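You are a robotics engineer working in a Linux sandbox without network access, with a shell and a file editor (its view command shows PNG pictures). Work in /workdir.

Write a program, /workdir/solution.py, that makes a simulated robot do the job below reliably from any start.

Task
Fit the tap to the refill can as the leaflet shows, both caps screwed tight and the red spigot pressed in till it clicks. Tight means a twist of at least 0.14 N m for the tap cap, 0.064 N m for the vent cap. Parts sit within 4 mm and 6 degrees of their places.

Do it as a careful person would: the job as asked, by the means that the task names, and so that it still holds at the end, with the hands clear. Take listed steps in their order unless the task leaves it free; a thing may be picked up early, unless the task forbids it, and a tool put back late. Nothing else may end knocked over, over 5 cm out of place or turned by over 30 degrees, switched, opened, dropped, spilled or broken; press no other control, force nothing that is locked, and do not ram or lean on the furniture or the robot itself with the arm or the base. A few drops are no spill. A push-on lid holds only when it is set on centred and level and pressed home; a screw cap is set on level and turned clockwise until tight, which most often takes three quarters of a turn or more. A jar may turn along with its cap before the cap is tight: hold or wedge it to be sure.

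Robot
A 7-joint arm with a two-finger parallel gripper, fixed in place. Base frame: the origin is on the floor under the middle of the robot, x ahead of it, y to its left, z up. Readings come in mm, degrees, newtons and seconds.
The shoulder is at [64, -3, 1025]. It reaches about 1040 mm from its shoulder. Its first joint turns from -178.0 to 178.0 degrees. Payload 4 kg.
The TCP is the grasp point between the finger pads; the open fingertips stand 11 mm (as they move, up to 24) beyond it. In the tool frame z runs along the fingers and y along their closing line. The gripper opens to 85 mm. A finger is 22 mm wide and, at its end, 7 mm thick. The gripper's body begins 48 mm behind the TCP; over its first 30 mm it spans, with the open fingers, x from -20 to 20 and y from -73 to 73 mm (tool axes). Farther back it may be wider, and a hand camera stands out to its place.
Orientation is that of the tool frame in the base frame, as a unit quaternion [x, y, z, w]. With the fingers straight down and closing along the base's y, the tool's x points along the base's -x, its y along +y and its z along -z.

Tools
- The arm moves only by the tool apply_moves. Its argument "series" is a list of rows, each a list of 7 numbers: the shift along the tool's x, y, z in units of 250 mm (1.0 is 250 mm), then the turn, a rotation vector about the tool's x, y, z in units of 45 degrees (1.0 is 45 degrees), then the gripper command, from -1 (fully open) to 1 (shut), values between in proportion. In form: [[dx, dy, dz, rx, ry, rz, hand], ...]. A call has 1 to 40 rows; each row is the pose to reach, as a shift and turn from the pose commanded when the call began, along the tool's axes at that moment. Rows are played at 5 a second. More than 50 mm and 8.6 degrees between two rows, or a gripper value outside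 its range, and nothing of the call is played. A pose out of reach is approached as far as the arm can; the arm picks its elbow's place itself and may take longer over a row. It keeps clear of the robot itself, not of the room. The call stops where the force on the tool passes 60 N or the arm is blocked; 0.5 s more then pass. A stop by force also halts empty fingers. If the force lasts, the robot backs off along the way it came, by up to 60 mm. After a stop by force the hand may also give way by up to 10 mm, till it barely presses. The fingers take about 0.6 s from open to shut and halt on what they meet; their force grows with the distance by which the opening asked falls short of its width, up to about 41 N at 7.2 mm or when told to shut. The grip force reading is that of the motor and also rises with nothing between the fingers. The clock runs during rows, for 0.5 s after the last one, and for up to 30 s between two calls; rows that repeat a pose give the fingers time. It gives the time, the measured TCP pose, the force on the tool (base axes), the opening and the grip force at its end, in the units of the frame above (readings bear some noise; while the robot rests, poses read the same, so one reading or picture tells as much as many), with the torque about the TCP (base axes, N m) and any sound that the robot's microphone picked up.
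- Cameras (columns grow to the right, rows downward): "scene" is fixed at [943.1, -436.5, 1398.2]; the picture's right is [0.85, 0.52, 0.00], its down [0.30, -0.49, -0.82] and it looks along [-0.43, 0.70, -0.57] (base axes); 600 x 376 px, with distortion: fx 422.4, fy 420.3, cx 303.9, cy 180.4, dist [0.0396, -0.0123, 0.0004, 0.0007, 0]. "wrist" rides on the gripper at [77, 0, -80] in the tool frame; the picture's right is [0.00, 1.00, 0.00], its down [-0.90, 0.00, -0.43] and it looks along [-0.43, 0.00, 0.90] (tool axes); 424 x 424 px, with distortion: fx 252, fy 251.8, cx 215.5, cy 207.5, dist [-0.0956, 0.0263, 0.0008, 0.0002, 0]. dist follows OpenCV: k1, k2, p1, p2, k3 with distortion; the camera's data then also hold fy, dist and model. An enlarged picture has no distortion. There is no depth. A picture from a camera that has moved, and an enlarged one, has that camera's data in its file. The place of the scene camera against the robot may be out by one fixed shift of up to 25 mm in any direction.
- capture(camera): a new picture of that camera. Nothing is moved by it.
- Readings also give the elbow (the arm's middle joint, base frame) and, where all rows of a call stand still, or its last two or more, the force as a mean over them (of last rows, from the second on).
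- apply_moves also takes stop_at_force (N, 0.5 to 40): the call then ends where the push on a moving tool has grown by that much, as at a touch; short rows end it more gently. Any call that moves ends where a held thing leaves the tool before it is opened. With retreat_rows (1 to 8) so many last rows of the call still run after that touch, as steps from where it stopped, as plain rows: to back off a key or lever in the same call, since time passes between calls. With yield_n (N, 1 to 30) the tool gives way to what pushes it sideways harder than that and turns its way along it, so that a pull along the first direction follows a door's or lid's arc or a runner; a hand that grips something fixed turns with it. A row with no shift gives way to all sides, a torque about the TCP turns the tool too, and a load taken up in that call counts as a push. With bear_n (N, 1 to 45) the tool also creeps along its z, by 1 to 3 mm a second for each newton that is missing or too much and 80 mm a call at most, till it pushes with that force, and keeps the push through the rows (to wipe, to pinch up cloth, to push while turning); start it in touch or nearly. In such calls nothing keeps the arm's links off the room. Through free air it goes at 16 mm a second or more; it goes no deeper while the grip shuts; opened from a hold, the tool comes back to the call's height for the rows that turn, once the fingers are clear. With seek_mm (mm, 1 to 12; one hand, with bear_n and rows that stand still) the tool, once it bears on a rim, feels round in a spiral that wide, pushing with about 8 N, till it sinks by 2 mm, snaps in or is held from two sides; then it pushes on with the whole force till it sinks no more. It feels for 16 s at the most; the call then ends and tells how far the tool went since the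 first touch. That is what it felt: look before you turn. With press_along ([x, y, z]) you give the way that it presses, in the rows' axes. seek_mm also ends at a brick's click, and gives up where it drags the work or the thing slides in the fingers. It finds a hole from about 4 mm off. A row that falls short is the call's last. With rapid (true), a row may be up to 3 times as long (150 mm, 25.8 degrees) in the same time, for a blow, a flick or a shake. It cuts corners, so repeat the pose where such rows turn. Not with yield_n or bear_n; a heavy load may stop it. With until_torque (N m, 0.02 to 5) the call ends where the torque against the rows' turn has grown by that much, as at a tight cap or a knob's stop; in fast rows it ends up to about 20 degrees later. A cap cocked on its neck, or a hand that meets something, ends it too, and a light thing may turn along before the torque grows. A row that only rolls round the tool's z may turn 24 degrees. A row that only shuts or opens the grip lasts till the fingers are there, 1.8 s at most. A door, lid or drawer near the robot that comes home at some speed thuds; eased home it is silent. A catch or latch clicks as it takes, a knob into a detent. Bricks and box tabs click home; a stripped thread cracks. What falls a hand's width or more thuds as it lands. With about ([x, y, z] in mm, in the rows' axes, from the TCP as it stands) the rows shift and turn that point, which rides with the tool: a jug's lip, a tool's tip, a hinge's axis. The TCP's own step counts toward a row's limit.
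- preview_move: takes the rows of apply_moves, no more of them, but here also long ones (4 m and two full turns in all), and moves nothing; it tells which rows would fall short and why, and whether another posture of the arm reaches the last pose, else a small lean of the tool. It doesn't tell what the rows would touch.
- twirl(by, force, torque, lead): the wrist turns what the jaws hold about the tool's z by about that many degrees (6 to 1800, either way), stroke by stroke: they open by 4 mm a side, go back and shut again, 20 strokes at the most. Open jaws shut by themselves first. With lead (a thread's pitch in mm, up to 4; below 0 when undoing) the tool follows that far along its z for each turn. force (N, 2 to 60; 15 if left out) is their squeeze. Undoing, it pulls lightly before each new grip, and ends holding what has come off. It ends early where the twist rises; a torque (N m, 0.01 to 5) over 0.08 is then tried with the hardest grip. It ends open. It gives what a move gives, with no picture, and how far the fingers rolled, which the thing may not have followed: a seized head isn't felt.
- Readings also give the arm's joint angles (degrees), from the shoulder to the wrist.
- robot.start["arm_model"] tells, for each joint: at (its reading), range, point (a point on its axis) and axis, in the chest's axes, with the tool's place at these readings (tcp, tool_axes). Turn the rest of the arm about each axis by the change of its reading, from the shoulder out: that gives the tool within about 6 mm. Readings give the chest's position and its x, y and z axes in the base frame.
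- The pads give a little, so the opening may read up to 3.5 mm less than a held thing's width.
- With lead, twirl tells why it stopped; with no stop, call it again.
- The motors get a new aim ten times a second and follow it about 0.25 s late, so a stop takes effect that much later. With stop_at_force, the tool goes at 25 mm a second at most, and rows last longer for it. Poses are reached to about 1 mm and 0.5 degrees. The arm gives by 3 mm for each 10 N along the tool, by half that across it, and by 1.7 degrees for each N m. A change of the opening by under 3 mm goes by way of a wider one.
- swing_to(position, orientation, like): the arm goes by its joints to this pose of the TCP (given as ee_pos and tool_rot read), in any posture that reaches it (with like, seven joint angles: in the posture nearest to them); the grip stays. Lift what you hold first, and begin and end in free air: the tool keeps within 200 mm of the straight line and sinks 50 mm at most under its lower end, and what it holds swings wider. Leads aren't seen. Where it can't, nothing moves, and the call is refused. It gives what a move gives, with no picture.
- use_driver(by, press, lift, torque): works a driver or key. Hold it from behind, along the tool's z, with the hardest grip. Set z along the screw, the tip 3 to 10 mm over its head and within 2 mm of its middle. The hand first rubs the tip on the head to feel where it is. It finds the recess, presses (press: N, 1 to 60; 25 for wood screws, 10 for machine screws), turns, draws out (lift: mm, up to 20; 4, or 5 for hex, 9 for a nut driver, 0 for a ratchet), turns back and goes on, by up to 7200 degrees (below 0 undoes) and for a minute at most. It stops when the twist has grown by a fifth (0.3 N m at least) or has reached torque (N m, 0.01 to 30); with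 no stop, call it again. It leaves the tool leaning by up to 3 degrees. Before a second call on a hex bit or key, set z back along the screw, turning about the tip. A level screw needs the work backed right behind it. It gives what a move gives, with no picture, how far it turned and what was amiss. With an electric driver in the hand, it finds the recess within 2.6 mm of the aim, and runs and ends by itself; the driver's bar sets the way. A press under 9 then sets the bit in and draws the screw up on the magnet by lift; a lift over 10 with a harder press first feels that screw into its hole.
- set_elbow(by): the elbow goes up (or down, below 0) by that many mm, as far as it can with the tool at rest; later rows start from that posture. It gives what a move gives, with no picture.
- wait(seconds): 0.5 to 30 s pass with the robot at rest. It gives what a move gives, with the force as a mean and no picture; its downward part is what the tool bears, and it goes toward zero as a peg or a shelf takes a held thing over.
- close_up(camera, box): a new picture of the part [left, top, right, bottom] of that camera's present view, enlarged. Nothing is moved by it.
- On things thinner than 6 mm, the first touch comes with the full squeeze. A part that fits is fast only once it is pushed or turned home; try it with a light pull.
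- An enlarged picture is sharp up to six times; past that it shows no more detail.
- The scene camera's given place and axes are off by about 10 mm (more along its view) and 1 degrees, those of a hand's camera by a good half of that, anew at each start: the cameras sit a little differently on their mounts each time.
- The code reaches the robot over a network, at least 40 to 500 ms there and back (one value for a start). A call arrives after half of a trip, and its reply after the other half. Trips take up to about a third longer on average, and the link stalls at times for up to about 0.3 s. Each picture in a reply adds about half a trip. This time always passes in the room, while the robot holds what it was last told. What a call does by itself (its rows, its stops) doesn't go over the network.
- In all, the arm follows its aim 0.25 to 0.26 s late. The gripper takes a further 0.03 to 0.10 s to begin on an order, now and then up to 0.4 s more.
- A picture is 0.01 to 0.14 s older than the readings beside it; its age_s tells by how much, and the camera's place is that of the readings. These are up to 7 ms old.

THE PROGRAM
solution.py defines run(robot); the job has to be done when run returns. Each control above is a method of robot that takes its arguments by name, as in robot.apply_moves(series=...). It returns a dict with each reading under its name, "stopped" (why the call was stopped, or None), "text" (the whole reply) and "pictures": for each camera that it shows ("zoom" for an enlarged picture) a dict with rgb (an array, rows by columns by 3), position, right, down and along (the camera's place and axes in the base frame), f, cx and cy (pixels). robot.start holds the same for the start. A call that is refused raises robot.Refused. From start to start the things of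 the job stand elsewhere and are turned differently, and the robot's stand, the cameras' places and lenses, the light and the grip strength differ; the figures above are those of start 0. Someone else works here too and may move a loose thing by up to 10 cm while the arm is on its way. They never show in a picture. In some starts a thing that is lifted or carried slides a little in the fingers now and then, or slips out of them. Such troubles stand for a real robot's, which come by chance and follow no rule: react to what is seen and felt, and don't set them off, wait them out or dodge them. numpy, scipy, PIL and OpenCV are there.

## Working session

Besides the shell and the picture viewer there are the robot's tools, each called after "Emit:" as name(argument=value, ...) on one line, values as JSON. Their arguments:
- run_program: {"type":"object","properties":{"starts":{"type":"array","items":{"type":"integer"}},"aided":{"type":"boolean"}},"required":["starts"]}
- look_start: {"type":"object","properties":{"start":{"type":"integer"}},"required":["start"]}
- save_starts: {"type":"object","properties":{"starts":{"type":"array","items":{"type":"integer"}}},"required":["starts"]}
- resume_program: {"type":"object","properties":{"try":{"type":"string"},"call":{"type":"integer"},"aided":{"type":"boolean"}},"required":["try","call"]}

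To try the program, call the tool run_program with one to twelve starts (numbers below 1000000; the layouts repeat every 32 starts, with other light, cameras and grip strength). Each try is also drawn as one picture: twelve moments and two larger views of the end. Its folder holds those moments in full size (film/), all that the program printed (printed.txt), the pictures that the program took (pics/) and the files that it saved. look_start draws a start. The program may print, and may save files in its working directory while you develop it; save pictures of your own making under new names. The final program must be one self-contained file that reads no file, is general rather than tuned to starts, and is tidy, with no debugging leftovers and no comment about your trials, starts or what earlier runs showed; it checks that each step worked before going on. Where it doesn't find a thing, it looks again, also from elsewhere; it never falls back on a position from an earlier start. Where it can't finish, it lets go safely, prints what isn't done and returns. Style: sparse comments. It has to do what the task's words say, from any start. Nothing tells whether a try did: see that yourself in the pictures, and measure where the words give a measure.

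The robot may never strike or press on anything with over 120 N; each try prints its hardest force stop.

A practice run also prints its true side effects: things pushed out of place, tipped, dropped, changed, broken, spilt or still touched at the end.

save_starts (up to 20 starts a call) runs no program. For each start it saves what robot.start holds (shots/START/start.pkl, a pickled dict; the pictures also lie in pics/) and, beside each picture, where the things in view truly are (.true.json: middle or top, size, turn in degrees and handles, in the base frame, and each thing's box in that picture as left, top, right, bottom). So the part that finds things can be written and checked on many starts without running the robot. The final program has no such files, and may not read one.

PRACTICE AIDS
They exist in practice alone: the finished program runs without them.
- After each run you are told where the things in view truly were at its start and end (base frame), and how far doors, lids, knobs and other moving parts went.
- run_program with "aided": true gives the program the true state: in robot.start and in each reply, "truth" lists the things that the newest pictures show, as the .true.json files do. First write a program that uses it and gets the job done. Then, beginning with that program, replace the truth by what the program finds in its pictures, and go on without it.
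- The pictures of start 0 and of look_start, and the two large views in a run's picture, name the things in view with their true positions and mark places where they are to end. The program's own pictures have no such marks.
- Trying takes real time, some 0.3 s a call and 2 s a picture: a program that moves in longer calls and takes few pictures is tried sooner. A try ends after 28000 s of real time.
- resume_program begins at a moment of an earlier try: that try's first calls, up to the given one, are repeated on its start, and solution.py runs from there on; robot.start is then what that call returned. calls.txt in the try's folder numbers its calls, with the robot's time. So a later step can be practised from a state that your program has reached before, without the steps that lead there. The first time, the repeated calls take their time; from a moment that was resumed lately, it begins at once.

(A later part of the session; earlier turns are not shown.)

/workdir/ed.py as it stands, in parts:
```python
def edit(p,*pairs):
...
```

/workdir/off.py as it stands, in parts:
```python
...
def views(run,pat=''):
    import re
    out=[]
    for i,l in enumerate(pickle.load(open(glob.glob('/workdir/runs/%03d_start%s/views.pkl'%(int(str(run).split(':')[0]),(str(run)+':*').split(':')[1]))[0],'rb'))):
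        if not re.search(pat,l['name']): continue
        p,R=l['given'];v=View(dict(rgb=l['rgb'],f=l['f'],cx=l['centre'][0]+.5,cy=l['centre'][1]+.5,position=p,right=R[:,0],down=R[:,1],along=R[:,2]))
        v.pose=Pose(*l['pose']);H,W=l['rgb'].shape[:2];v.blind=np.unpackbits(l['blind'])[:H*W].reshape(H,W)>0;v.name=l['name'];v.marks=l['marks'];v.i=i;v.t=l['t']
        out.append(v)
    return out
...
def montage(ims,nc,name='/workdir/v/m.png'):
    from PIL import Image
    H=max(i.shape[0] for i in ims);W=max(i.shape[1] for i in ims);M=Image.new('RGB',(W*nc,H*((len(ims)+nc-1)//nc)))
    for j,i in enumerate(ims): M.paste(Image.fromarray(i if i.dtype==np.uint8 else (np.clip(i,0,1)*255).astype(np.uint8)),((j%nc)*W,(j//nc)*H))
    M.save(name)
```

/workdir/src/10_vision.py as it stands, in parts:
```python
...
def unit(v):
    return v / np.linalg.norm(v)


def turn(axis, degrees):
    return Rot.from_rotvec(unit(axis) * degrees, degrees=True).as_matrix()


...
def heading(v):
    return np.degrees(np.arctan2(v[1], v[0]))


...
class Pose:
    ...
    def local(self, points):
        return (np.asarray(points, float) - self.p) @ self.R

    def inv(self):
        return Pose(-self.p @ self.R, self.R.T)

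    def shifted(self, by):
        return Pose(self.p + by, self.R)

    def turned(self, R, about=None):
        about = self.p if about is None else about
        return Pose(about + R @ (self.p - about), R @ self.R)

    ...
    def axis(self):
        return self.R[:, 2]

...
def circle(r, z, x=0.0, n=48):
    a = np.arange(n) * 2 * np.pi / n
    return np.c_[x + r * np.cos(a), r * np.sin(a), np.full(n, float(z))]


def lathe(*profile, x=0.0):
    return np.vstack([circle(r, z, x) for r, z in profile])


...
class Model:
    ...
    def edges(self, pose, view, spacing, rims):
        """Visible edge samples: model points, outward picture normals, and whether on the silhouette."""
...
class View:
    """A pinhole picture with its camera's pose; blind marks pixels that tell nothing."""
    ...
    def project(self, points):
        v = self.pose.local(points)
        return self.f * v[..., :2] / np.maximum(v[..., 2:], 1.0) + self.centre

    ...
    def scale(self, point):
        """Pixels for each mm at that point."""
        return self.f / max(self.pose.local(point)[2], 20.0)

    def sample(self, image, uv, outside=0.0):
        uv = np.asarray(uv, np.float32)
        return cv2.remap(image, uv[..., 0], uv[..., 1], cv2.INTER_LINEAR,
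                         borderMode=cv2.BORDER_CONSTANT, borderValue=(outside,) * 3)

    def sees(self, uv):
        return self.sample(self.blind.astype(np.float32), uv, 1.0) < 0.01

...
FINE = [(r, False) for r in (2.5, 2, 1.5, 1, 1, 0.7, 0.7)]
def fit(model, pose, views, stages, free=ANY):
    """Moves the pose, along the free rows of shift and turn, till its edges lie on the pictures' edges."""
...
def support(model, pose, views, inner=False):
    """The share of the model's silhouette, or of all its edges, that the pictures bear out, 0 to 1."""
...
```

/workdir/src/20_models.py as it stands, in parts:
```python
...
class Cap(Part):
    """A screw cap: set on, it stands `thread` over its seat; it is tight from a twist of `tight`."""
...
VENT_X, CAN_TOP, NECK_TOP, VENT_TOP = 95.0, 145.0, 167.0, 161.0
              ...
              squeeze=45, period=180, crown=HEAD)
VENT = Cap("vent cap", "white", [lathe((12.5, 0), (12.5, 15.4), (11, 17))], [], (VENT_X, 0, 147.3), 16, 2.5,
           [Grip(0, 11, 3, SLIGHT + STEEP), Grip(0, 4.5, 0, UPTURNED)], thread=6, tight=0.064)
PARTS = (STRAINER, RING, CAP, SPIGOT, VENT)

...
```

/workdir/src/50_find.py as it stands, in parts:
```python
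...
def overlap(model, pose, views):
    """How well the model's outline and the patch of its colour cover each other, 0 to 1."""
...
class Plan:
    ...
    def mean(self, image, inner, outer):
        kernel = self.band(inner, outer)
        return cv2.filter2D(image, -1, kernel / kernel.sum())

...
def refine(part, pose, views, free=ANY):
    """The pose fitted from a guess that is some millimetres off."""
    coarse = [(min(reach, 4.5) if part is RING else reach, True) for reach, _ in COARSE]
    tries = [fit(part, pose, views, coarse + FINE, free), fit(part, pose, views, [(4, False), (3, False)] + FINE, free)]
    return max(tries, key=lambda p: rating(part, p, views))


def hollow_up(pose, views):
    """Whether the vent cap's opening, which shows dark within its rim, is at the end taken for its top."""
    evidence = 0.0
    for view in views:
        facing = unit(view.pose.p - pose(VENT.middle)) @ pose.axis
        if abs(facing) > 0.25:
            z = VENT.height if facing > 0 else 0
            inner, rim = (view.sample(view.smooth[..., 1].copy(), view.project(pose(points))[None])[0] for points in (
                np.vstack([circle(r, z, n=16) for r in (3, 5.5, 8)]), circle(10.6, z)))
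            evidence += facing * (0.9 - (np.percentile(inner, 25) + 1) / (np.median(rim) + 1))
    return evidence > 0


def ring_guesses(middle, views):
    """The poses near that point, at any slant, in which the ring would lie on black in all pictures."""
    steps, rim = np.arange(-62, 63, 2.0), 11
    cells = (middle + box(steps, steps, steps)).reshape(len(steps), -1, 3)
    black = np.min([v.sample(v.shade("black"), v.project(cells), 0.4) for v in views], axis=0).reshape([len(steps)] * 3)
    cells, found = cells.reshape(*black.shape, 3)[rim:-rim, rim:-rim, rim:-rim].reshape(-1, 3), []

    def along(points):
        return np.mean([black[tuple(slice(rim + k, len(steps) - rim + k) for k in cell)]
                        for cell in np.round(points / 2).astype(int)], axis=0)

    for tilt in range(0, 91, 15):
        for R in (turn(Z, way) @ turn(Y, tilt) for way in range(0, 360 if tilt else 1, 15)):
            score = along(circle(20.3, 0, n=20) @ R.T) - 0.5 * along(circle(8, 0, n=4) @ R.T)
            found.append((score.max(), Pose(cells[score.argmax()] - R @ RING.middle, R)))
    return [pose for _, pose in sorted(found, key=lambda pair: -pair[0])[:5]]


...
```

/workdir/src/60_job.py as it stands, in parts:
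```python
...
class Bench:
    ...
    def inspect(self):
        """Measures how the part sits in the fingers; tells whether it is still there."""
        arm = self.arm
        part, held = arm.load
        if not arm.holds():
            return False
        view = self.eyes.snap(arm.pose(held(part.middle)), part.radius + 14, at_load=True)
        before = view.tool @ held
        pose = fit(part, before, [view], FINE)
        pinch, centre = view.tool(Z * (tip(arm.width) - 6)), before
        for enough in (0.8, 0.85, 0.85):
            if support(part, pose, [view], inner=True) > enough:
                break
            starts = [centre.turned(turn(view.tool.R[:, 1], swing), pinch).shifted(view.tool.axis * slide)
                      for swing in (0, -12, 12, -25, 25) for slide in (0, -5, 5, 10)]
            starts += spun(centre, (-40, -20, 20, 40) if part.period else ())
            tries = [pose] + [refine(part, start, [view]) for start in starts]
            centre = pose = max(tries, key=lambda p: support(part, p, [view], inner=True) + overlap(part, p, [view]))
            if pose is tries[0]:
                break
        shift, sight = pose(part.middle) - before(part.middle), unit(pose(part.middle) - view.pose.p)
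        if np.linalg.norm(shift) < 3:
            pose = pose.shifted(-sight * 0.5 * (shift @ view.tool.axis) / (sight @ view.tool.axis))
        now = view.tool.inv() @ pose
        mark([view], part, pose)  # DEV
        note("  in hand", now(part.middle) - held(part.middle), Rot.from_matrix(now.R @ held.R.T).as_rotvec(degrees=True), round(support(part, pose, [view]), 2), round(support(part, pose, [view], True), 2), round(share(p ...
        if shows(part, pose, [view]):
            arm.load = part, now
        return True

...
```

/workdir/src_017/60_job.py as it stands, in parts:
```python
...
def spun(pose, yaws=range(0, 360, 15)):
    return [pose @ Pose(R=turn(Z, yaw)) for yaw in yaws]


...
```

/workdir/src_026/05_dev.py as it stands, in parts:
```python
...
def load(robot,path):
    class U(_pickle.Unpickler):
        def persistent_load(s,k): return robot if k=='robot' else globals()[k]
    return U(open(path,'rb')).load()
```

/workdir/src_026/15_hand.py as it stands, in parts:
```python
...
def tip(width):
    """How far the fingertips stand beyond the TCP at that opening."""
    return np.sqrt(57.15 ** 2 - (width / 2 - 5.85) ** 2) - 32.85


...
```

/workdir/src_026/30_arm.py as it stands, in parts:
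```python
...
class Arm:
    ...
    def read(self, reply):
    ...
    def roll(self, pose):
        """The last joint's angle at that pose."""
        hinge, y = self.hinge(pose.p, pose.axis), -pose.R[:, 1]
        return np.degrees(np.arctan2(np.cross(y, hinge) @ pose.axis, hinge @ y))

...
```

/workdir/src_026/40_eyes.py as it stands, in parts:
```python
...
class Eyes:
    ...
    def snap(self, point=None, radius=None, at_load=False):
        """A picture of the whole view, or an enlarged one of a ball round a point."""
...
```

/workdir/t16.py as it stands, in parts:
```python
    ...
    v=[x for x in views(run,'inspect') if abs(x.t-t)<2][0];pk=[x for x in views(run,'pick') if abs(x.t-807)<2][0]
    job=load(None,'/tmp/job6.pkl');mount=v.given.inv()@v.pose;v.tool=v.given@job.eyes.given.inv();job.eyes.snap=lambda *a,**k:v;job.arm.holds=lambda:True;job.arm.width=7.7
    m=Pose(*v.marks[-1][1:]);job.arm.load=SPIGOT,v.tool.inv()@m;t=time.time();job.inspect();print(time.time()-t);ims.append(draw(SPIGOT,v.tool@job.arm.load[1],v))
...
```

```bash
cd /workdir && cat > t19.py <<'E'
exec(open('/workdir/off.py').read())
def loadsets():
    out=[]
    for r,t,p,g in pickle.load(open('/tmp/vents.pkl','rb')):
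        vs=[]
        for l in g:
            q,R=l['pose'];v=View(dict(rgb=l['rgb'],f=l['f'],cx=l['c'][0]+.5,cy=l['c'][1]+.5,position=q,right=R[:,0],down=R[:,1],along=R[:,2]));H,W=l['rgb'].shape[:2];v.blind=np.unpackbits(l['blind'])[:H*W].reshape(H,W)>0;vs.append(v)
        out.append((r,t,Pose(*p),vs))
    return out
if __name__=='__main__':
  ims=[]
  for r,t,pose,vs in loadsets():
    s=f'{r} {t:.0f} tilt {pose.tilt:.0f} '
    prof=[]
    for view in vs:
        facing = unit(view.pose.p - pose(VENT.middle)) @ pose.axis
        z = VENT.height if facing > 0 else 0
        g=view.smooth[...,1].copy()
        inner, rim = (view.sample(g, view.project(pose(points))[None])[0] for points in (np.vstack([circle(r, z, n=16) for r in (3, 5.5, 8)]), circle(10.6, z)))
        s+=f'| f {facing:.2f} q {(np.percentile(inner, 25) + 1) / (np.median(rim) + 1):.2f} '
        eye=pose.local(view.pose.p);a=np.radians(heading(eye)+np.arange(-50,51,5))
        zs=np.arange(0.5,16.6,0.25)
        pts=np.array([np.c_[12.5*np.cos(a),12.5*np.sin(a),np.full(len(a),z)] for z in zs])
        L=np.log(view.sample(g,view.project(pose(pts)))+4).mean(1)
        prof.append(L-np.median(L))
    P=np.mean(prof,0);d=(np.roll(P,4)+np.roll(P,-4))/2-P;d[:4]=d[-4:]=0
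    print(s,'groove z %.2f %.3f'%(zs[d.argmax()],d.max()),'low %.3f high %.3f'%(d[zs<6].max(),d[zs>11].max()))
E
python3 t19.py
```

```text
018:11 642 tilt 88 | f 0.08 q 0.86 | f -0.49 q 0.72 | f -0.39 q 0.87  groove z 13.75 0.145 low 0.018 high 0.145
018:11 691 tilt 90 | f 0.27 q 0.97 | f -0.52 q 0.53 | f -0.26 q 0.42  groove z 13.50 0.222 low 0.017 high 0.222
018:6 583 tilt 90 | f -0.01 q 1.16 | f -0.49 q 0.62 | f 0.59 q 0.96  groove z 13.25 0.087 low 0.001 high 0.087
018:6 626 tilt 89 | f 0.28 q 0.96 | f -0.32 q 0.48 | f -0.50 q 0.44  groove z 13.50 0.178 low 0.012 high 0.178
018:7 620 tilt 0 | f 0.97 q 0.98 | f 0.82 q 1.00 | f 0.97 q 0.99  groove z 14.50 0.068 low 0.006 high 0.068
020:9 551 tilt 1 | f 0.97 q 0.99 | f 0.80 q 1.00 | f 0.79 q 1.00  groove z 14.25 0.127 low 0.005 high 0.127
021:3 82 tilt 0 | f 0.97 q 1.00 | f 0.82 q 1.00 | f 0.90 q 1.00  groove z 14.50 0.090 low 0.009 high 0.090
021:9 66 tilt 0 | f 0.97 q 0.99 | f 0.82 q 0.99 | f 0.83 q 1.00  groove z 14.50 0.089 low 0.014 high 0.089
022:10 71 tilt 0 | f 0.97 q 1.00 | f 0.91 q 1.00 | f 0.91 q 0.99  groove z 14.50 0.042 low 0.000 high 0.042
022:4 72 tilt 1 | f 0.97 q 0.99 | f 0.83 q 0.99 | f 0.81 q 1.00  groove z 14.50 0.107 low 0.023 high 0.107
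022:9 65 tilt 1 | f 0.97 q 1.00 | f 0.83 q 0.99 | f 0.83 q 0.99  groove z 14.75 0.104 low 0.002 high 0.104
024:0 532 tilt 1 | f 0.96 q 0.99 | f 0.82 q 1.00 | f 0.97 q 1.00  groove z 15.00 0.075 low 0.006 high 0.075
024:1 507 tilt 1 | f 0.97 q 1.00 | f 0.81 q 1.00 | f 0.81 q 1.00  groove z 14.75 0.074 low 0.019 high 0.074
024:2 631 tilt 1 | f 0.88 q 1.00 | f 0.80 q 1.00 | f 0.81 q 0.99  groove z 14.25 0.046 low 0.014 high 0.046
024:4 735 tilt 0 | f 0.97 q 0.99 | f 0.80 q 1.00 | f 0.81 q 0.98  groove z 14.75 0.130 low 0.031 high 0.130
024:4 784 tilt 0 | f 0.98 q 0.99 | f 0.81 q 1.00 | f 0.82 q 0.98  groove z 14.50 0.131 low 0.029 high 0.131
024:5 601 tilt 1 | f 0.96 q 0.96 | f 0.81 q 0.99 | f 0.90 q 0.99  groove z 14.75 0.095 low 0.017 high 0.095
025:10 577 tilt 0 | f 0.97 q 0.99 | f 0.81 q 1.00 | f 0.90 q 1.00  groove z 14.50 0.067 low 0.008 high 0.067
025:14 653 tilt 1 | f 0.97 q 1.00 | f 0.80 q 0.99 | f 0.82 q 0.99  groove z 14.75 0.106 low 0.024 high 0.106
025:2 536 tilt 1 | f 0.89 q 1.00 | f 0.82 q 1.00 | f 0.82 q 0.99  groove z 15.00 0.078 low 0.021 high 0.078
025:3 586 tilt 0 | f 0.96 q 1.00 | f 0.81 q 1.00 | f 0.97 q 1.01  groove z 15.00 0.081 low 0.002 high 0.081
025:8 694 tilt 1 | f 0.96 q 0.99 | f 0.83 q 1.00 | f 0.82 q 1.03  groove z 14.25 0.053 low 0.014 high 0.053
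026:13 693 tilt 0 | f 0.97 q 0.98 | f 0.81 q 0.99 | f 0.90 q 0.99  groove z 14.50 0.093 low 0.018 high 0.093
026:13 744 tilt 179 | f -0.97 q 0.28 | f -0.83 q 0.41 | f -0.82 q 0.44  groove z 1.50 0.057 low 0.057 high 0.011
026:13 769 tilt 179 | f -0.96 q 0.27 | f -0.82 q 0.41 | f -0.83 q 0.40  groove z 1.50 0.045 low 0.045 high 0.014
026:13 795 tilt 179 | f -0.96 q 0.26 | f -0.82 q 0.45 | f -0.82 q 0.39  groove z 1.50 0.063 low 0.063 high 0.017
026:13 818 tilt 179 | f -0.97 q 0.26 | f -0.82 q 0.42 | f -0.83 q 0.40  groove z 1.50 0.055 low 0.055 high 0.017
026:13 843 tilt 180 | f -0.96 q 0.28 | f -0.82 q 0.41 | f -0.82 q 0.39  groove z 1.50 0.061 low 0.061 high 0.018
026:13 868 tilt 179 | f -0.96 q 0.25 | f -0.82 q 0.41 | f -0.82 q 0.39  groove z 1.50 0.050 low 0.050 high 0.016
026:13 894 tilt 179 | f -0.96 q 0.29 | f -0.82 q 0.42 | f -0.83 q 0.38  groove z 1.50 0.054 low 0.054 high 0.017
026:13 917 tilt 179 | f -0.96 q 0.28 | f -0.83 q 0.42 | f -0.82 q 0.37  groove z 1.50 0.069 low 0.069 high 0.010
026:13 942 tilt 179 | f -0.96 q 0.29 | f -0.82 q 0.36 | f -0.83 q 0.44  groove z 1.50 0.055 low 0.055 high 0.015
026:15 677 tilt 1 | f 0.97 q 1.01 | f 0.79 q 1.00 | f 0.81 q 1.01  groove z 14.75 0.091 low 0.031 high 0.091
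026:36 614 tilt 0 | f 0.97 q 0.98 | f 0.81 q 1.00 | f 0.80 q 1.00  groove z 14.75 0.138 low 0.022 high 0.138
026:40 743 tilt 0 | f 0.96 q 1.00 | f 0.83 q 1.00 | f 0.97 q 1.00  groove z 15.00 0.068 low 0.006 high 0.068
026:6 488 tilt 88 | f 0.29 q 0.95 | f -0.48 q 0.65 | f -0.03 q 1.08  groove z 13.75 0.166 low 0.002 high 0.166
026:6 538 tilt 89 | f 0.29 q 0.94 | f -0.50 q 0.57 | f -0.33 q 0.42  groove z 13.50 0.172 low 0.003 high 0.172
026:7 1298 tilt 0 | f 0.97 q 1.00 | f 0.83 q 1.00 | f 0.97 q 1.00  groove z 14.75 0.080 low 0.003 high 0.080
027:33 816 tilt 1 | f 0.97 q 0.98 | f 0.82 q 0.98 | f 0.83 q 1.00  groove z 14.75 0.066 low 0.021 high 0.066
027:33 872 tilt 88 | f 0.09 q 0.97 | f 0.45 q 0.97 | f -0.02 q 0.93  groove z 14.00 0.134 low 0.025 high 0.134
027:38 933 tilt 89 | f -0.13 q 0.74 | f 0.36 q 0.97 | f -0.52 q 0.87  groove z 13.50 0.228 low 0.002 high 0.228
027:38 1214 tilt 56 | f 0.90 q 1.00 | f 0.90 q 1.00 | f 0.90 q 1.00  groove z 9.25 0.018 low 0.000 high 0.009
027:38 1313 tilt 23 | f 0.94 q 1.00 | f 0.94 q 1.00 | f 0.94 q 1.00  groove z 9.50 0.025 low 0.001 high 0.003
027:44 582 tilt 30 | f 0.82 q 0.98 | f 0.63 q 0.98 | f 0.42 q 1.00  groove z 13.50 0.028 low 0.017 high 0.028
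027:44 655 tilt 2 | f 0.97 q 0.99 | f 0.82 q 1.00 | f 0.97 q 0.98  groove z 14.25 0.072 low 0.000 high 0.072
028:34 886 tilt 0 | f 0.90 q 0.99 | f 0.90 q 1.00 | f 0.80 q 1.01  groove z 14.50 0.098 low 0.018 high 0.098
028:34 931 tilt 180 | f -0.91 q 0.40 | f -0.82 q 0.42 | f -0.83 q 0.28  groove z 1.50 0.059 low 0.059 high 0.025
028:34 996 tilt 180 | f -0.97 q 0.30 | f -0.83 q 0.38 | f -0.82 q 0.44  groove z 1.50 0.045 low 0.045 high 0.014
028:34 1040 tilt 179 | f -0.97 q 0.29 | f -0.82 q 0.26 | f -0.83 q 0.44  groove z 1.50 0.052 low 0.052 high 0.011
028:34 1090 tilt 91 | f -0.18 q 0.93 | f 0.55 q 0.92 | f 0.12 q 0.75  groove z 2.75 0.099 low 0.099 high 0.002
028:34 1195 tilt 1 | f 0.97 q 0.99 | f 0.83 q 0.99 | f 0.82 q 1.01  groove z 14.50 0.057 low 0.007 high 0.057
028:43 632 tilt 92 | f -0.08 q 0.93 | f 0.49 q 1.16 | f 0.07 q 1.03  groove z 3.00 0.218 low 0.218 high 0.023
028:43 685 tilt 140 | f -0.84 q 0.30 | f -0.52 q 0.42 | f -0.26 q 0.55  groove z 13.25 0.178 low 0.011 high 0.178
028:43 730 tilt 87 | f 0.31 q 0.97 | f -0.52 q 0.49 | f -0.16 q 0.68  groove z 13.50 0.110 low 0.011 high 0.110
028:43 792 tilt 89 | f 0.16 q 0.91 | f 0.25 q 0.95 | f -0.54 q 0.55  groove z 13.50 0.206 low 0.014 high 0.206
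028:43 842 tilt 90 | f 0.26 q 0.94 | f -0.42 q 0.51 | f -0.05 q 0.93  groove z 13.50 0.110 low 0.005 high 0.110
028:45 794 tilt 0 | f 0.97 q 1.00 | f 0.81 q 0.99 | f 0.90 q 0.99  groove z 14.50 0.101 low 0.018 high 0.101
028:46 656 tilt 0 | f 0.96 q 0.98 | f 0.83 q 0.97 | f 0.81 q 1.01  groove z 14.50 0.107 low 0.019 high 0.107
```

```bash
cd /workdir && cat ed.py && python3 - <<'E'
exec(open('ed.py').read())
edit('src/50_find.py',(('def hollow_up(pose, views):','def ring_guesses'),'''def hollow_up(pose, views):
    """Whether the vent cap is the other way round: its hollow shows dark, and a groove runs round its closed end."""
    def light(points):
        return np.log(view.sample(view.smooth, view.project(pose(points)))[..., 1] + 4)

    evidence = 0.0
    for view in views:
        eye = unit(pose.local(view.pose.p) - VENT.middle)
        if abs(eye[2]) > 0.62:
            end = VENT.height * (eye[2] > 0)
            hollow, rim = light([circle(r, end, n=16) for r in (3, 5.5, 8)]), light([circle(10.6, end)])
            evidence += eye[2] * (np.median(rim) - np.percentile(hollow, 25) - 0.3)
        else:
            wall = np.array([np.roll(circle(12.5, z, n=72), 10, 0)[:21] for z in np.arange(0.5, 16.6, 0.25)])
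            wall = light(wall @ turn(Z, heading(eye)).T).mean(1)
            groove = (wall[:-8] + wall[8:]) / 2 - wall[4:-4]
            evidence += 4 * (groove[:16].max() - groove[-16:].max())
    return evidence > 0


'''))
E
grep -n "def ring_guesses" -B4 src/50_find.py | head; cat > t20.py <<'E'
__name__='x';exec(open('/workdir/t19.py').read())
src=open('src/50_find.py').read();exec(src[src.index('def hollow_up'):src.index('def ring_guesses')].replace('evidence > 0','evidence'))
o=[]
for r,t,pose,vs in loadsets():
    f=fit(VENT,pose.turned(turn(pose.R[:,0],180),pose(VENT.middle)),vs,FINE)
    o.append(f'{r}@{t:.0f} t{pose.tilt:.0f} {hollow_up(pose,vs):.2f}/{hollow_up(f,vs):.2f}')
print(' | '.join(o))
E
python3 t20.py
```

```text
def edit(p,*pairs):
    p='/workdir/src/'+p;s=open(p).read()
    for a,b in pairs:
        if isinstance(a,tuple):
            i=s.index(a[0]);j=s.index(a[1],i) if a[1] else len(s);s=s[:i]+b+s[j:]
        else:
            assert s.count(a)==1,(p,a,s.count(a));s=s.replace(a,b)
    open(p,'w').write(s)
234-            evidence += facing * (0.9 - (np.percentile(inner, 25) + 1) / (np.median(rim) + 1))
235-    return evidence > 0
236-
237-
238:def ring_guesses(middle, views):
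018:11@642 t88 -0.10/-0.16 | 018:11@691 t90 -0.33/0.04 | 018:6@583 t90 -0.17/0.21 | 018:6@626 t89 -0.38/0.14 | 018:7@620 t0 -0.25/0.25 | 020:9@551 t1 -0.24/0.23 | 021:3@82 t0 -0.27/0.26 | 021:9@66 t0 -0.25/0.24 | 022:10@71 t0 -0.26/0.27 | 022:4@72 t1 -0.24/0.22 | 022:9@65 t1 -0.24/0.24 | 024:0@532 t1 -0.26/0.27 | 024:1@507 t1 -0.26/0.26 | 024:2@631 t1 -0.24/0.24 | 024:4@735 t0 -0.23/0.21 | 024:4@784 t0 -0.24/0.23 | 024:5@601 t1 -0.22/0.21 | 025:10@577 t0 -0.25/0.26 | 025:14@653 t1 -0.25/0.25 | 025:2@536 t1 -0.24/0.24 | 025:3@586 t0 -0.28/0.28 | 025:8@694 t1 -0.27/0.24 | 026:13@693 t0 -0.23/0.23 | 026:13@744 t179 -1.39/1.40 | 026:13@769 t179 -1.43/1.44 | 026:13@795 t179 -1.40/1.40 | 026:13@818 t179 -1.43/1.45 | 026:13@843 t180 -1.42/1.46 | 026:13@868 t179 -1.45/1.44 | 026:13@894 t179 -1.42/1.46 | 026:13@917 t179 -1.42/1.44 | 026:13@942 t179 -1.42/1.45 | 026:15@677 t1 -0.28/0.23 | 026:36@614 t0 -0.24/0.22 | 026:40@743 t0 -0.28/0.27 | 026:6@488 t88 -0.14/0.03 | 026:6@538 t89 -0.33/0.11 | 026:7@1298 t0 -0.27/0.27 | 027:33@816 t1 -0.23/0.21 | 027:33@872 t88 -0.03/0.04 | 027:38@933 t89 -0.04/0.01 | 027:38@1214 t56 -0.27/0.28 | 027:38@1313 t23 -0.28/0.28 | 027:44@582 t30 -0.16/0.17 | 027:44@655 t2 -0.25/0.25 | 028:34@886 t0 -0.26/0.23 | 028:34@931 t180 -1.37/1.33 | 028:34@996 t180 -1.39/1.42 | 028:34@1040 t179 -1.50/1.53 | 028:34@1090 t91 -0.01/-0.20 | 028:34@1195 t1 -0.25/0.25 | 028:43@632 t92 -0.13/-0.05 | 028:43@685 t140 -0.84/0.63 | 028:43@730 t87 -0.24/0.03 | 028:43@792 t89 -0.19/0.05 | 028:43@842 t90 -0.17/0.07 | 028:45@794 t0 -0.25/0.25 | 028:46@656 t0 -0.22/0.21Traceback (most recent call last):
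  File "<stdin>", line 2, in <module>
  File "<string>", line 2, in edit
FileNotFoundError: [Errno 2] No such file or directory: '/workdir/src/src/50_find.py'
```

```bash
cd /workdir && python3 - <<'E'
exec(open('ed.py').read())
edit('50_find.py',(('def hollow_up(pose, views):','def ring_guesses'),'''def hollow_up(pose, views):
    """Whether the vent cap is the other way round: its hollow shows dark, and a groove runs round its closed end."""
    def light(points):
        return np.log(view.sample(view.smooth, view.project(pose(points)))[..., 1] + 4)

    evidence = 0.0
    for view in views:
        eye = unit(pose.local(view.pose.p) - VENT.middle)
        if abs(eye[2]) > 0.62:
            end = VENT.height * (eye[2] > 0)
            hollow, rim = light([circle(r, end, n=16) for r in (3, 5.5, 8)]), light([circle(10.6, end)])
            evidence += eye[2] * (np.median(rim) - np.percentile(hollow, 25) - 0.3)
        else:
            wall = np.array([np.roll(circle(12.5, z, n=72), 10, 0)[:21] for z in np.arange(0.5, 16.6, 0.25)])
            wall = light(wall @ turn(Z, heading(eye)).T).mean(1)
            groove = (wall[:-8] + wall[8:]) / 2 - wall[4:-4]
            evidence += 4 * (groove[:16].max() - groove[-16:].max())
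    return evidence > 0


'''))
E
python3 t20.py
```

```text
018:11@642 t88 -2.21/1.97 | 018:11@691 t90 -2.64/2.63 | 018:6@583 t90 -1.95/1.63 | 018:6@626 t89 -2.51/2.31 | 018:7@620 t0 -0.80/0.80 | 020:9@551 t1 -0.75/0.75 | 021:3@82 t0 -0.80/0.79 | 021:9@66 t0 -0.77/0.77 | 022:10@71 t0 -0.82/0.83 | 022:4@72 t1 -0.76/0.75 | 022:9@65 t1 -0.77/0.77 | 024:0@532 t1 -0.81/0.82 | 024:1@507 t1 -0.78/0.78 | 024:2@631 t1 -0.74/0.74 | 024:4@735 t0 -0.75/0.73 | 024:4@784 t0 -0.76/0.75 | 024:5@601 t1 -0.75/0.75 | 025:10@577 t0 -0.79/0.79 | 025:14@653 t1 -0.77/0.77 | 025:2@536 t1 -0.75/0.75 | 025:3@586 t0 -0.83/0.83 | 025:8@694 t1 -0.80/0.76 | 026:13@693 t0 -0.77/0.77 | 026:13@744 t179 -1.81/1.85 | 026:13@769 t179 -1.91/2.00 | 026:13@795 t179 -1.87/1.89 | 026:13@818 t179 -1.93/2.00 | 026:13@843 t180 -1.89/2.03 | 026:13@868 t179 -1.99/1.98 | 026:13@894 t179 -1.87/2.02 | 026:13@917 t179 -1.89/1.96 | 026:13@942 t179 -1.88/2.01 | 026:15@677 t1 -0.79/0.75 | 026:36@614 t0 -0.76/0.74 | 026:40@743 t0 -0.83/0.83 | 026:6@488 t88 -2.41/1.89 | 026:6@538 t89 -2.58/2.32 | 026:7@1298 t0 -0.82/0.82 | 027:33@816 t1 -0.75/0.73 | 027:33@872 t88 -1.35/1.37 | 027:38@933 t89 -3.23/2.99 | 027:38@1214 t56 -0.81/0.83 | 027:38@1313 t23 -0.84/0.85 | 027:44@582 t30 -0.61/0.63 | 027:44@655 t2 -0.81/0.81 | 028:34@886 t0 -0.78/0.75 | 028:34@931 t180 -1.77/1.68 | 028:34@996 t180 -1.78/1.88 | 028:34@1040 t179 -2.13/2.23 | 028:34@1090 t91 2.53/-2.39 | 028:34@1195 t1 -0.78/0.77 | 028:43@632 t92 3.43/-3.60 | 028:43@685 t140 -3.03/2.89 | 028:43@730 t87 -3.03/3.18 | 028:43@792 t89 -2.76/2.65 | 028:43@842 t90 -3.21/2.90 | 028:45@794 t0 -0.79/0.78 | 028:46@656 t0 -0.74/0.73
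```

```bash
cd /workdir && cat > t21.py <<'E'
exec(open('/workdir/off.py').read())
job=load(None,'/tmp/job6.pkl');G=job.eyes.given;M={p.name:p for p in PARTS};rows=[];recs=[]
for d in sorted(glob.glob('runs/02[4-9]_start*')):
    r=d[5:8]+':'+d.split('start')[1]
    if not os.path.exists(d+'/views.pkl'): continue
    for v in views(r,'^inspect'):
        if not v.marks: continue
        n,p,R=v.marks[-1];part=M[n];pose=Pose(p,R);tool=v.given@G.inv();m=tool.local(pose(part.middle))
        e=part.edges(pose,v,7,True)[0];seen=v.sees(v.project(pose(e))[None])[0].mean()
        rows.append((r,v.t,n,m[1],support(part,pose,[v],True),seen))
import collections
by=collections.defaultdict(list)
for x in rows: by[x[2]].append(x)
for n,x in by.items():
    y=np.array([a[3] for a in x]);print(n,len(y),'mean %.2f sd %.2f'%(y.mean(),y.std()),'seen',np.percentile([a[5] for a in x],[0,10,50]).round(2),[(a[0],round(a[1]),round(a[3],1),round(a[4],2),round(a[5],2)) for a in x if abs(a[3])>1.3])
E
python3 t21.py 2>&1 | sed 's/np.float64//g'
```

```text
strainer 72 mean 0.88 sd 0.69 seen [0.39 0.85 0.87] [('024:1', 113, (1.3), 0.9, (0.88)), ('024:2', 154, (1.4), 0.93, (0.88)), ('024:2', 157, (1.4), 0.93, (0.88)), ('024:2', 172, (1.5), 0.94, (0.88)), ('024:3', 111, (1.4), 0.91, (0.87)), ('024:4', 151, (2.0), 0.94, (0.86)), ('024:4', 224, (1.8), 0.96, (0.85)), ('024:4', 232, (1.8), 0.92, (0.84)), ('024:4', 281, (1.9), 0.91, (0.88)), ('024:4', 291, (1.8), 1.0, (0.87)), ('024:4', 294, (1.9), 1.0, (0.87)), ('025:3', 108, (1.4), 0.84, (0.88)), ('025:3', 122, (1.4), 0.88, (0.88)), ('025:4', 102, (2.1), 0.91, (0.89)), ('025:4', 116, (1.9), 0.93, (0.89)), ('026:13', 144, (1.3), 0.83, (0.39)), ('026:13', 160, (1.5), 0.71, (0.39)), ('026:13', 210, (1.3), 0.95, (0.93)), ('026:13', 228, (1.5), 0.74, (0.91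)), ('027:33', 159, (1.5), 0.9, (0.87)), ('027:33', 164, (1.5), 0.92, (0.88)), ('027:41', 147, (1.4), 0.85, (0.87)), ('027:41', 164, (1.4), 0.88, (0.87))]
sealing ring 59 mean 0.80 sd 0.65 seen [0.8  0.83 0.84] [('024:2', 278, (1.3), 0.8, (0.83)), ('024:3', 167, (1.5), 0.83, (0.85)), ('024:4', 372, (1.9), 0.83, (0.85)), ('024:4', 380, (1.9), 0.86, (0.86)), ('025:3', 214, (1.4), 0.81, (0.83)), ('025:3', 229, (1.3), 0.86, (0.8)), ('025:4', 195, (2.0), 0.81, (0.85)), ('025:4', 210, (2.0), 0.95, (0.84)), ('026:13', 307, (1.5), 0.82, (0.86)), ('026:13', 318, (1.4), 0.79, (0.85)), ('026:36', 208, (1.4), 0.87, (0.85)), ('026:36', 222, (1.4), 0.88, (0.85)), ('027:41', 215, (1.4), 0.82, (0.83)), ('028:43', 223, (1.4), 0.8, (0.84)), ('028:43', 268, (1.4), 0.81, (0.86)), ('028:43', 279, (1.4), 0.85, (0.86))]
tap cap 54 mean 0.75 sd 0.63 seen [0.38 0.55 0.69] [('024:2', 395, (1.4), 0.77, (0.7)), ('024:2', 403, (1.4), 0.75, (0.71)), ('024:2', 420, (1.4), 0.76, (0.71)), ('024:4', 483, (1.7), 0.88, (0.71)), ('024:4', 491, (1.7), 0.79, (0.7)), ('025:2', 286, (1.4), 0.8, (0.72)), ('025:2', 298, (1.4), 0.8, (0.72)), ('025:3', 305, (1.4), 0.89, (0.82)), ('025:3', 327, (1.3), 0.84, (0.81)), ('026:13', 406, (1.4), 0.89, (0.62)), ('026:13', 452, (1.4), 0.84, (0.56)), ('026:13', 469, (1.4), 0.98, (0.56)), ('028:43', 330, (1.5), 0.97, (0.79)), ('028:43', 346, (1.5), 0.99, (0.79))]
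spigot 70 mean 0.68 sd 0.67 seen [0.14 0.16 0.3 ] [('024:4', 691, (1.9), 0.98, (0.3)), ('024:4', 698, (2.0), 1.0, (0.31)), ('025:2', 488, (1.3), 1.0, (0.28)), ('025:3', 513, (1.5), 0.96, (0.34)), ('025:3', 531, (1.4), 0.98, (0.4)), ('026:13', 628, (1.8), 1.0, (0.28)), ('026:13', 642, (1.5), 1.0, (0.27)), ('027:38', 675, (1.3), 0.97, (0.23)), ('028:43', 577, (1.5), 1.0, (0.29)), ('028:43', 590, (1.5), 0.97, (0.29))]
vent cap 76 mean 0.74 sd 0.87 seen [0.2  0.51 0.53] [('024:4', 752, (1.9), 0.97, (0.55)), ('024:4', 802, (1.5), 1.0, (0.58)), ('025:3', 605, (1.4), 1.0, (0.53)), ('025:3', 617, (1.4), 1.0, (0.53)), ('026:13', 709, (1.4), 1.0, (0.52)), ('027:38', 950, (1.4), 0.98, (0.53)), ('028:34', 1106, (4.2), 0.88, (0.65)), ('028:34', 1125, (3.4), 0.87, (0.69)), ('028:34', 1127, (2.5), 1.0, (0.2)), ('028:43', 646, (1.4), 1.0, (0.51)), ('028:43', 698, (1.5), 1.0, (0.51)), ('028:43', 708, (1.4), 1.0, (0.51)), ('028:43', 747, (1.3), 1.0, (0.56)), ('028:43', 811, (1.6), 1.0, (0.48)), ('028:43', 818, (1.6), 1.0, (0.49)), ('028:43', 859, (1.3), 0.98, (0.58)), ('028:43', 876, (1.4), 1.0, (0.57))]
```

```bash
cd /workdir && python3 - <<'E'
exec(open('ed.py').read())
edit('60_job.py',(('        view = self.eyes.snap(arm.pose(held(part.middle)), part.radius + 14, at_load=True)','        shift, sight ='),'''        view = self.eyes.snap(arm.pose(held(part.middle)), part.radius + 14, at_load=True)
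        before = view.tool @ held

        def merit(p):
            off_centre = max(0, abs(view.tool.local(p(part.middle))[1]) - 2.2)
            slid = np.linalg.norm(p(part.middle) - before(part.middle))
            return support(part, p, [view], inner=True) - 0.15 * off_centre - 0.012 * max(0, slid - 3)

        pose = fit(part, before, [view], FINE)
        pinch, centre = view.tool(Z * (tip(arm.width) - 6)), before
        for enough in (0.8, 0.85, 0.85):
            if merit(pose) > enough:
                break
            starts = [centre.turned(turn(view.tool.R[:, 1], swing), pinch).shifted(view.tool.axis * slide)
                      for swing in (0, -12, 12, -25, 25) for slide in (0, -5, 5, 10)]
            starts += spun(centre, (-40, -20, 20, 40) if part.period else ())
            tries = [pose] + [refine(part, start, [view]) for start in starts]
            centre = pose = max(tries, key=lambda p: merit(p) + overlap(part, p, [view]))
            if pose is tries[0]:
                break
'''))
E
cat > t22.py <<'E'
exec(open('/workdir/off.py').read())
import time
job=load(None,'/tmp/job6.pkl');ims=[]
def draw(m,p,v):
    im=v.rgb.copy()
    for x,y in v.project(p(m.edges(p,v,7,True)[0])): cv2.circle(im,(int(x+.5),int(y+.5)),1,(0,255,0),-1)
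    return cv2.resize(im,(300,300))
vs=[v for v in views('28:34','^inspect') if 1100<v.t<1150];pk=[v for v in views('28:34','^pick') if 1095<v.t<1105][0]
p=Pose(*pk.marks[-1][1:]);v0=vs[0];tool=v0.given@job.eyes.given.inv()
for flip in (0,1):
    q=p.turned(turn(p.R[:,0],180*flip+1e-9),p(VENT.middle)).shifted([1.8,0,44.6])
    job.arm.load=VENT,tool.inv()@q
    for v in vs:
        v.tool=v.given@job.eyes.given.inv();job.eyes.snap=lambda *a,**k:v;job.arm.holds=lambda:True;job.arm.width=24
        job.inspect();ims.append(draw(VENT,v.tool@job.arm.load[1],v))
montage(ims,4)
E
python3 t22.py
```

```text
  in hand [ 0.35 -1.57  0.85] [-0.6  -2.34  0.39] 1.0 1.0 0.93 24
  in hand [-0.11 -0.95  0.6 ] [ 2.98 -1.02 -4.16] 0.85 0.85 0.35 24
  in hand [-0.48 -0.36  0.53] [ 0.48 -1.09 -0.64] 0.83 0.83 0.41 24
  in hand [-0.59  1.36  0.04] [-5.38 -4.44  1.93] 1.0 1.0 0.93 24
  in hand [-0.74  0.01  0.38] [-1.26  5.77  1.61] 0.96 0.96 0.94 24
  in hand [-0.28 -2.97  1.09] [ 3.42 -2.24 -5.81] 0.96 0.96 0.38 24
  in hand [-0.26  0.09  0.42] [-0.89 -0.25 -0.41] 0.96 0.96 0.44 24
  in hand [-0.26  0.12  0.55] [ 0.22 -0.37  1.34] 0.95 0.95 0.94 24
```

View /workdir/v/m.png

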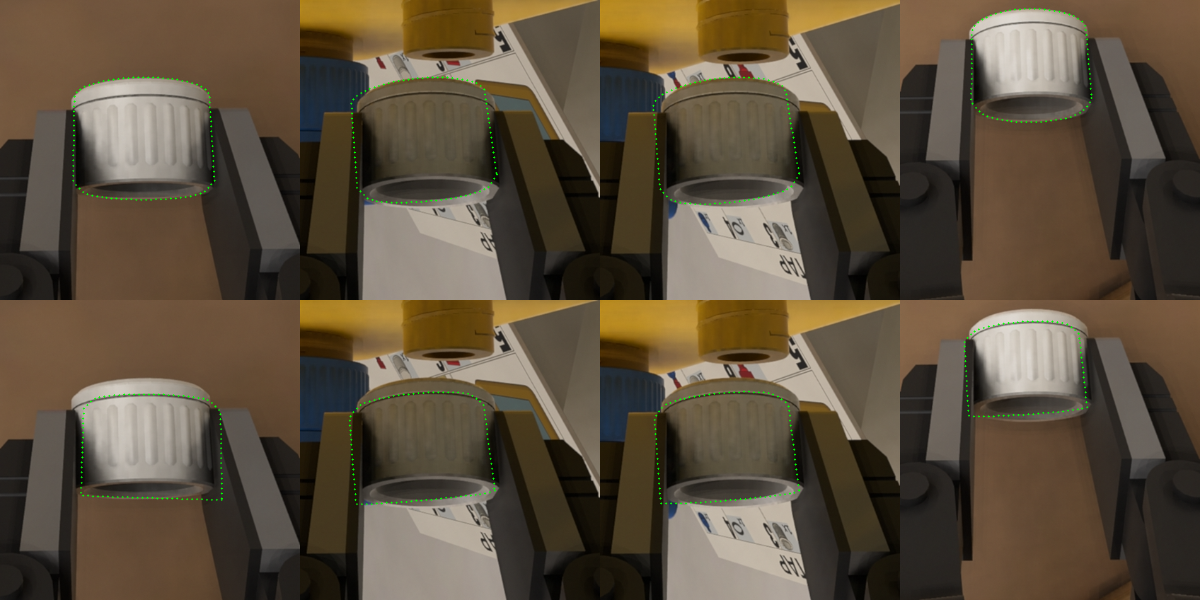

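```bash
cd /workdir && cat > t23.py <<'E'
__name__='x';exec(open('/workdir/t19.py').read())
S=[]
for r,t,pose,vs in loadsets():
    if (r,round(t)) in(('027:38',1214),('027:38',1313)): continue
    if hollow_up(pose,vs): pose=fit(VENT,pose.turned(turn(pose.R[:,0],180),pose(VENT.middle)),vs,FINE)
    S.append((pose,vs))
rs=np.arange(11,13.1,.25);zs=np.arange(12.5,15.1,.125);D=np.zeros((len(rs),len(zs)))
for pose,vs in S:
  w=3 if 60<pose.tilt<150 else 1
  for v in vs:
    eye=unit(pose.local(v.pose.p)-VENT.middle)
    if eye[2]<-0.62 or eye[2]>0.86: continue
    a=np.radians(heading(eye)+np.arange(-65,66,5));g=np.log(v.smooth[...,1]+4)
    for i,r in enumerate(rs):
        zz=np.arange(11.5,16.1,.125);P=v.sample(g,v.project(pose(np.array([np.c_[r*np.cos(a),r*np.sin(a),np.full(len(a),z)] for z in zz])))).mean(1)
        D[i]+=w*((P[:-16]+P[16:])/2-P[8:-8])
i,j=np.unravel_index(D.argmax(),D.shape);print('groove',rs[i],zs[j]);print(np.c_[rs,zs[D.argmax(1)],D.max(1)])
rs=np.arange(7,13.6,.125);P=0
for pose,vs in S:
  for v in vs:
    eye=unit(pose.local(v.pose.p)-VENT.middle)
    if eye[2]<-0.45: P=P+v.sample(np.log(v.smooth[...,1]+4),v.project(pose(np.array([circle(r,0) for r in rs])))).mean(1)
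g=np.gradient(P);print('inner',rs[g.argmax()],'outer',rs[g.argmin()])
ims=[]
for pose,vs in S:
    if 80<pose.tilt<100 and len(ims)<6:
        v=min(vs,key=lambda v:abs(unit(pose.local(v.pose.p)-VENT.middle)[2]))
        c=v.project(pose(VENT.middle));u=v.project(pose(VENT.middle+Z))-c;k=12/v.scale(pose(VENT.middle))
        M=cv2.getRotationMatrix2D(tuple(c),np.degrees(np.arctan2(u[1],u[0]))+90,k);M[:,2]+=200-c
        im=cv2.warpAffine(v.rgb,M,(400,400),flags=cv2.INTER_CUBIC)
        for x,y in v.project(pose(VENT.edges(pose,v,9,True)[0]))@M[:,:2].T+M[:,2]: cv2.circle(im,(int(x+.5),int(y+.5)),1,(0,255,0),-1)
        ims.append(im)
montage(ims,3)
E
python3 t23.py
```

```text
groove 12.0 13.75
[[11.   14.5   3.31]
 [11.25 13.88  5.41]
 [11.5  13.75 11.85]
 [11.75 13.75 19.71]
 [12.   13.75 24.88]
 [12.25 13.62 23.63]
 [12.5  13.62 17.55]
 [12.75 13.38 11.83]
 [13.   13.25  8.79]]
inner 9.25 outer 12.5
```

View /workdir/v/m.png

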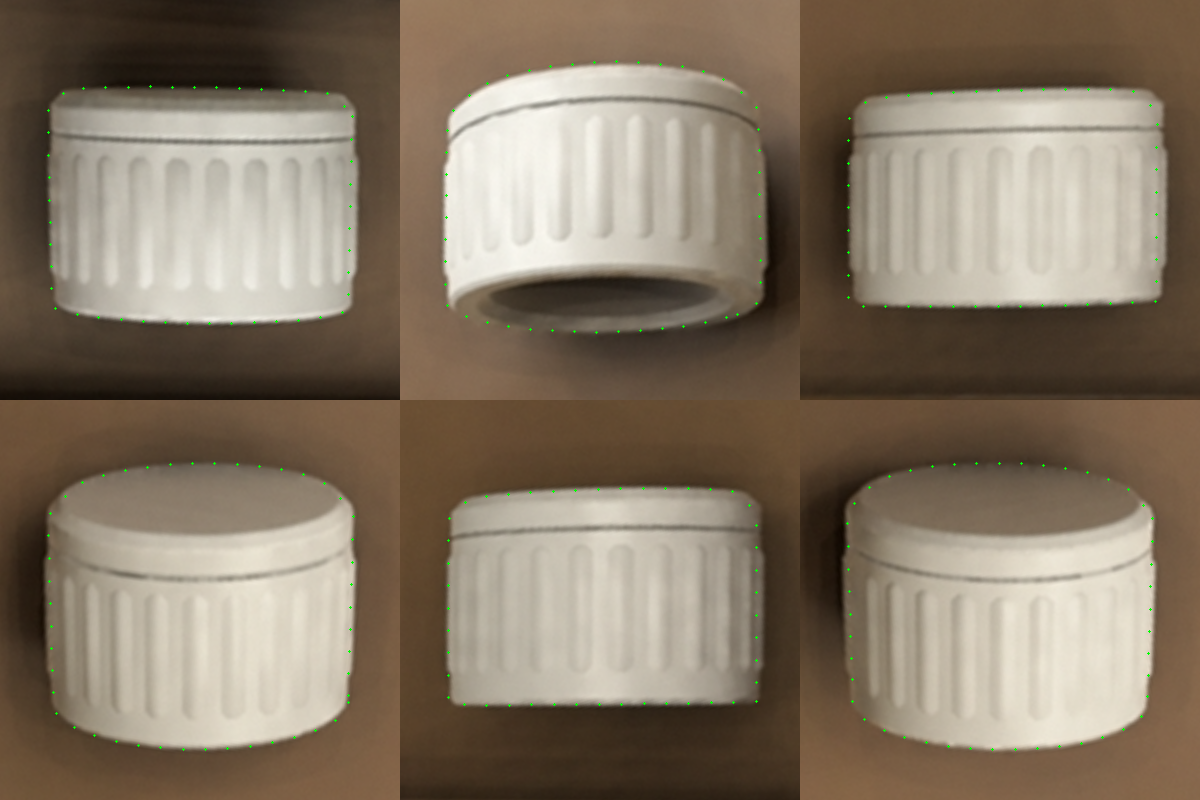

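```bash
cd /workdir && python3 - <<'E'
exec(open('ed.py').read())
edit('20_models.py',('''VENT = Cap("vent cap", "white", [lathe((12.5, 0), (12.5, 15.4), (11, 17))], [], (VENT_X, 0, 147.3), 16, 2.5,
''','''VENT = Cap("vent cap", "white", [lathe((12.5, 0), (12.5, 15.4), (11, 17))],
           [circle(12.4, 13.7), circle(9.25, 0), circle(11, 17)], (VENT_X, 0, 147.3), 16, 2.5,
'''))
E
cat > t24.py <<'E'
exec(open('/workdir/off.py').read())
job=load(None,'/tmp/job6.pkl');ims=[];rng=np.random.default_rng(0);note=lambda *a:0
def draw(m,p,v):
    im=v.rgb.copy()
    for x,y in v.project(p(m.edges(p,v,7,True)[0])): cv2.circle(im,(int(x+.5),int(y+.5)),1,(0,255,0),-1)
    return cv2.resize(im,(240,240))
rims=VENT.rims
for r,t0,t1,flip in (('28:34',1100,1126,1),('28:43',640,650,1),('28:43',745,880,0),('26:6',545,600,0),('27:33',880,940,0),('18:11',700,740,0),('25:3',600,620,0),('28:34',940,950,0)):
  for v in [v for v in views(r,'^inspect') if t0<v.t<t1 and v.marks and v.marks[-1][0]=='vent cap'][:4]:
    v.tool=v.given@job.eyes.given.inv();job.eyes.snap=lambda *a,**k:v;job.arm.holds=lambda:True;job.arm.width=24
    p=Pose(*v.marks[-1][1:]);p=p.shifted(-v.tool.R[:,1]*(v.tool.local(p(VENT.middle))[1]-0.8)*(r=='28:34'))
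    if flip: p=p.turned(turn(p.R[:,0],180),p(VENT.middle))
    if r=='28:34' and flip: p=p.turned(turn(v.tool.R[:,1],5),p(VENT.middle))
    s=f'{r} {v.t:.0f} '
    for VENT.rims in ([],rims):
        out=[];rng=np.random.default_rng(0)
        for k in range(8):
            q=p.turned(turn(v.tool.R[:,1],rng.normal()*3),p(VENT.middle)).shifted(v.tool.R@(rng.normal(size=3)*[.8,.6,.8]))
            job.arm.load=VENT,v.tool.inv()@q;job.inspect();q=v.tool@job.arm.load[1];out.append(np.r_[p.local(q.p),q.axis@p.R[:,:2]*57.3])
        out=np.array(out);s+=f'| mean {out.mean(0).round(1)} sd {out.std(0).round(1)} sup {support(VENT,q,[v],True):.2f}'
    print(s);ims.append(draw(VENT,q,v))
montage(ims,5)
E
python3 t24.py | sed 's/  */ /g'
```

```text
28:34 1106 | mean [ 1.1 -0.2 -0.2 5.9 -1.1] sd [1.8 1. 0.3 2.2 0.3] sup 1.00| mean [-2.2 0.3 0.5 11.6 -0.6] sd [2. 0.4 1. 3.3 0.5] sup 0.92
28:34 1125 | mean [-1. 1.7 -0.1 6.1 3.7] sd [0.8 0.2 0.4 4.4 1.7] sup 0.96| mean [-10.2 2.6 -14.5 12.8 1.5] sd [1.1 0.3 0.3 2. 0.9] sup 0.91
28:43 646 | mean [-0.2 0. 0.6 1. 0.3] sd [0.3 0. 0.1 0. 0. ] sup 1.00| mean [ 0.7 0. 0.3 -0.3 0.2] sd [0.3 0. 0.1 0.5 0.1] sup 1.00
28:43 747 | mean [ 0. 0.1 -0.2 -1.9 -2.9] sd [0.1 0.1 0.5 1.7 2.3] sup 1.00| mean [-0.7 -0.4 5.5 -6.3 -2.1] sd [0.2 0.1 1.6 1.7 0.6] sup 0.93
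28:43 811 | mean [ 0.1 0. -0.1 0.1 -0. ] sd [0.3 0. 0.2 0.1 0.1] sup 1.00| mean [ 1.1 0.1 -0.5 -3.2 -0.2] sd [0.3 0. 0.2 0. 0.1] sup 0.99
28:43 818 | mean [ 0.1 0. -0.1 -0. -0. ] sd [0.3 0. 0.2 0.1 0.1] sup 1.00| mean [ 1. 0.2 -0.5 -2.9 -0.3] sd [0.3 0. 0.2 0. 0. ] sup 0.99
28:43 859 | mean [ 0. -0. -0.2 0.6 0.2] sd [0.1 0. 0.5 0.9 0.2] sup 0.96| mean [-0.3 -0.1 2.7 -4.7 -0.8] sd [0.3 0.1 1.3 1.3 0.1] sup 0.95
26:6 558 | mean [ 0.4 -0. -0. 0. 0. ] sd [0.5 0.2 0. 0.1 0.2] sup 1.00| mean [-0. 0.3 0.1 0.1 -0. ] sd [0.3 0.2 0.2 1. 0.2] sup 0.99
26:6 575 | mean [ 0.3 -0.2 0.2 -1.6 0.2] sd [0.4 0.4 0.2 1.2 0.3] sup 0.98| mean [ 0.2 -0. 0.1 -1. 0. ] sd [0.3 0.3 0.3 1.4 0.2] sup 0.99
27:33 886 | mean [ 1.5 -0. 0.5 -3.8 0.2] sd [ 3.2 0.2 1.5 10.4 1.5] sup 0.89| mean [-0.1 -0.1 -0. 3.9 -0.2] sd [0.3 0. 0.1 0.1 0. ] sup 0.87
27:33 902 | mean [-0.5 -0.2 -0.4 -1.2 -0. ] sd [0.6 0.3 0.3 1.8 0.1] sup 0.98| mean [-2. -0.6 1.8 0.4 4.9] sd [ 4.4 1.9 4.5 2.9 13.9] sup 0.81
27:33 904 | mean [-0.1 -0.1 -0.2 -0.8 0. ] sd [0.9 0.1 0.2 1.6 0. ] sup 1.00| mean [-0.1 -0.4 0.3 2.6 0.1] sd [0.3 0. 0.1 0. 0. ] sup 0.84
18:11 711 | mean [-0. 0. -0.1 0.4 -0. ] sd [0.1 0. 0.4 1. 0.1] sup 1.00| mean [-0.3 -0.1 -0.1 4. 0.7] sd [0.3 0. 0.7 5.1 0.3] sup 0.83
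18:11 722 | mean [ 0. -0. -0. 0.1 0.1] sd [0.1 0. 0.4 1.3 0.2] sup 1.00| mean [-0.7 -0.1 2.5 -0. -0.2] sd [0.2 0. 1.3 3.9 0.4] sup 0.81
18:11 727 | mean [ 0. -0. -0.2 0.7 0. ] sd [0.1 0. 0.4 1.2 0.1] sup 1.00| mean [-0.1 -0. 0.6 -0.7 -0.2] sd [0.1 0. 0.3 0. 0. ] sup 0.82
25:3 605 | mean [-0. -0.2 -0.1 0.2 0.3] sd [0. 0.3 0.3 0.3 0.3] sup 1.00| mean [ 0.2 -0.5 -0.2 -1.7 2.4] sd [0.2 0.3 0.3 1.8 0.8] sup 0.96
25:3 617 | mean [ 0. -0.1 -0.1 -0.4 -0. ] sd [0. 0.2 0.3 0.4 0.1] sup 1.00| mean [ 0.4 -0.3 -0.1 -3.9 1.5] sd [0.2 0.2 0.3 1.9 0.8] sup 0.97
28:34 947 | mean [ 0.2 0.9 -0.1 0.1 -0. ] sd [0.3 0.2 0.1 0.3 0.1] sup 1.00| mean [ 0.5 0.7 0.1 1.1 -0.9] sd [0.3 0.2 0.1 0. 0. ] sup 0.92
```

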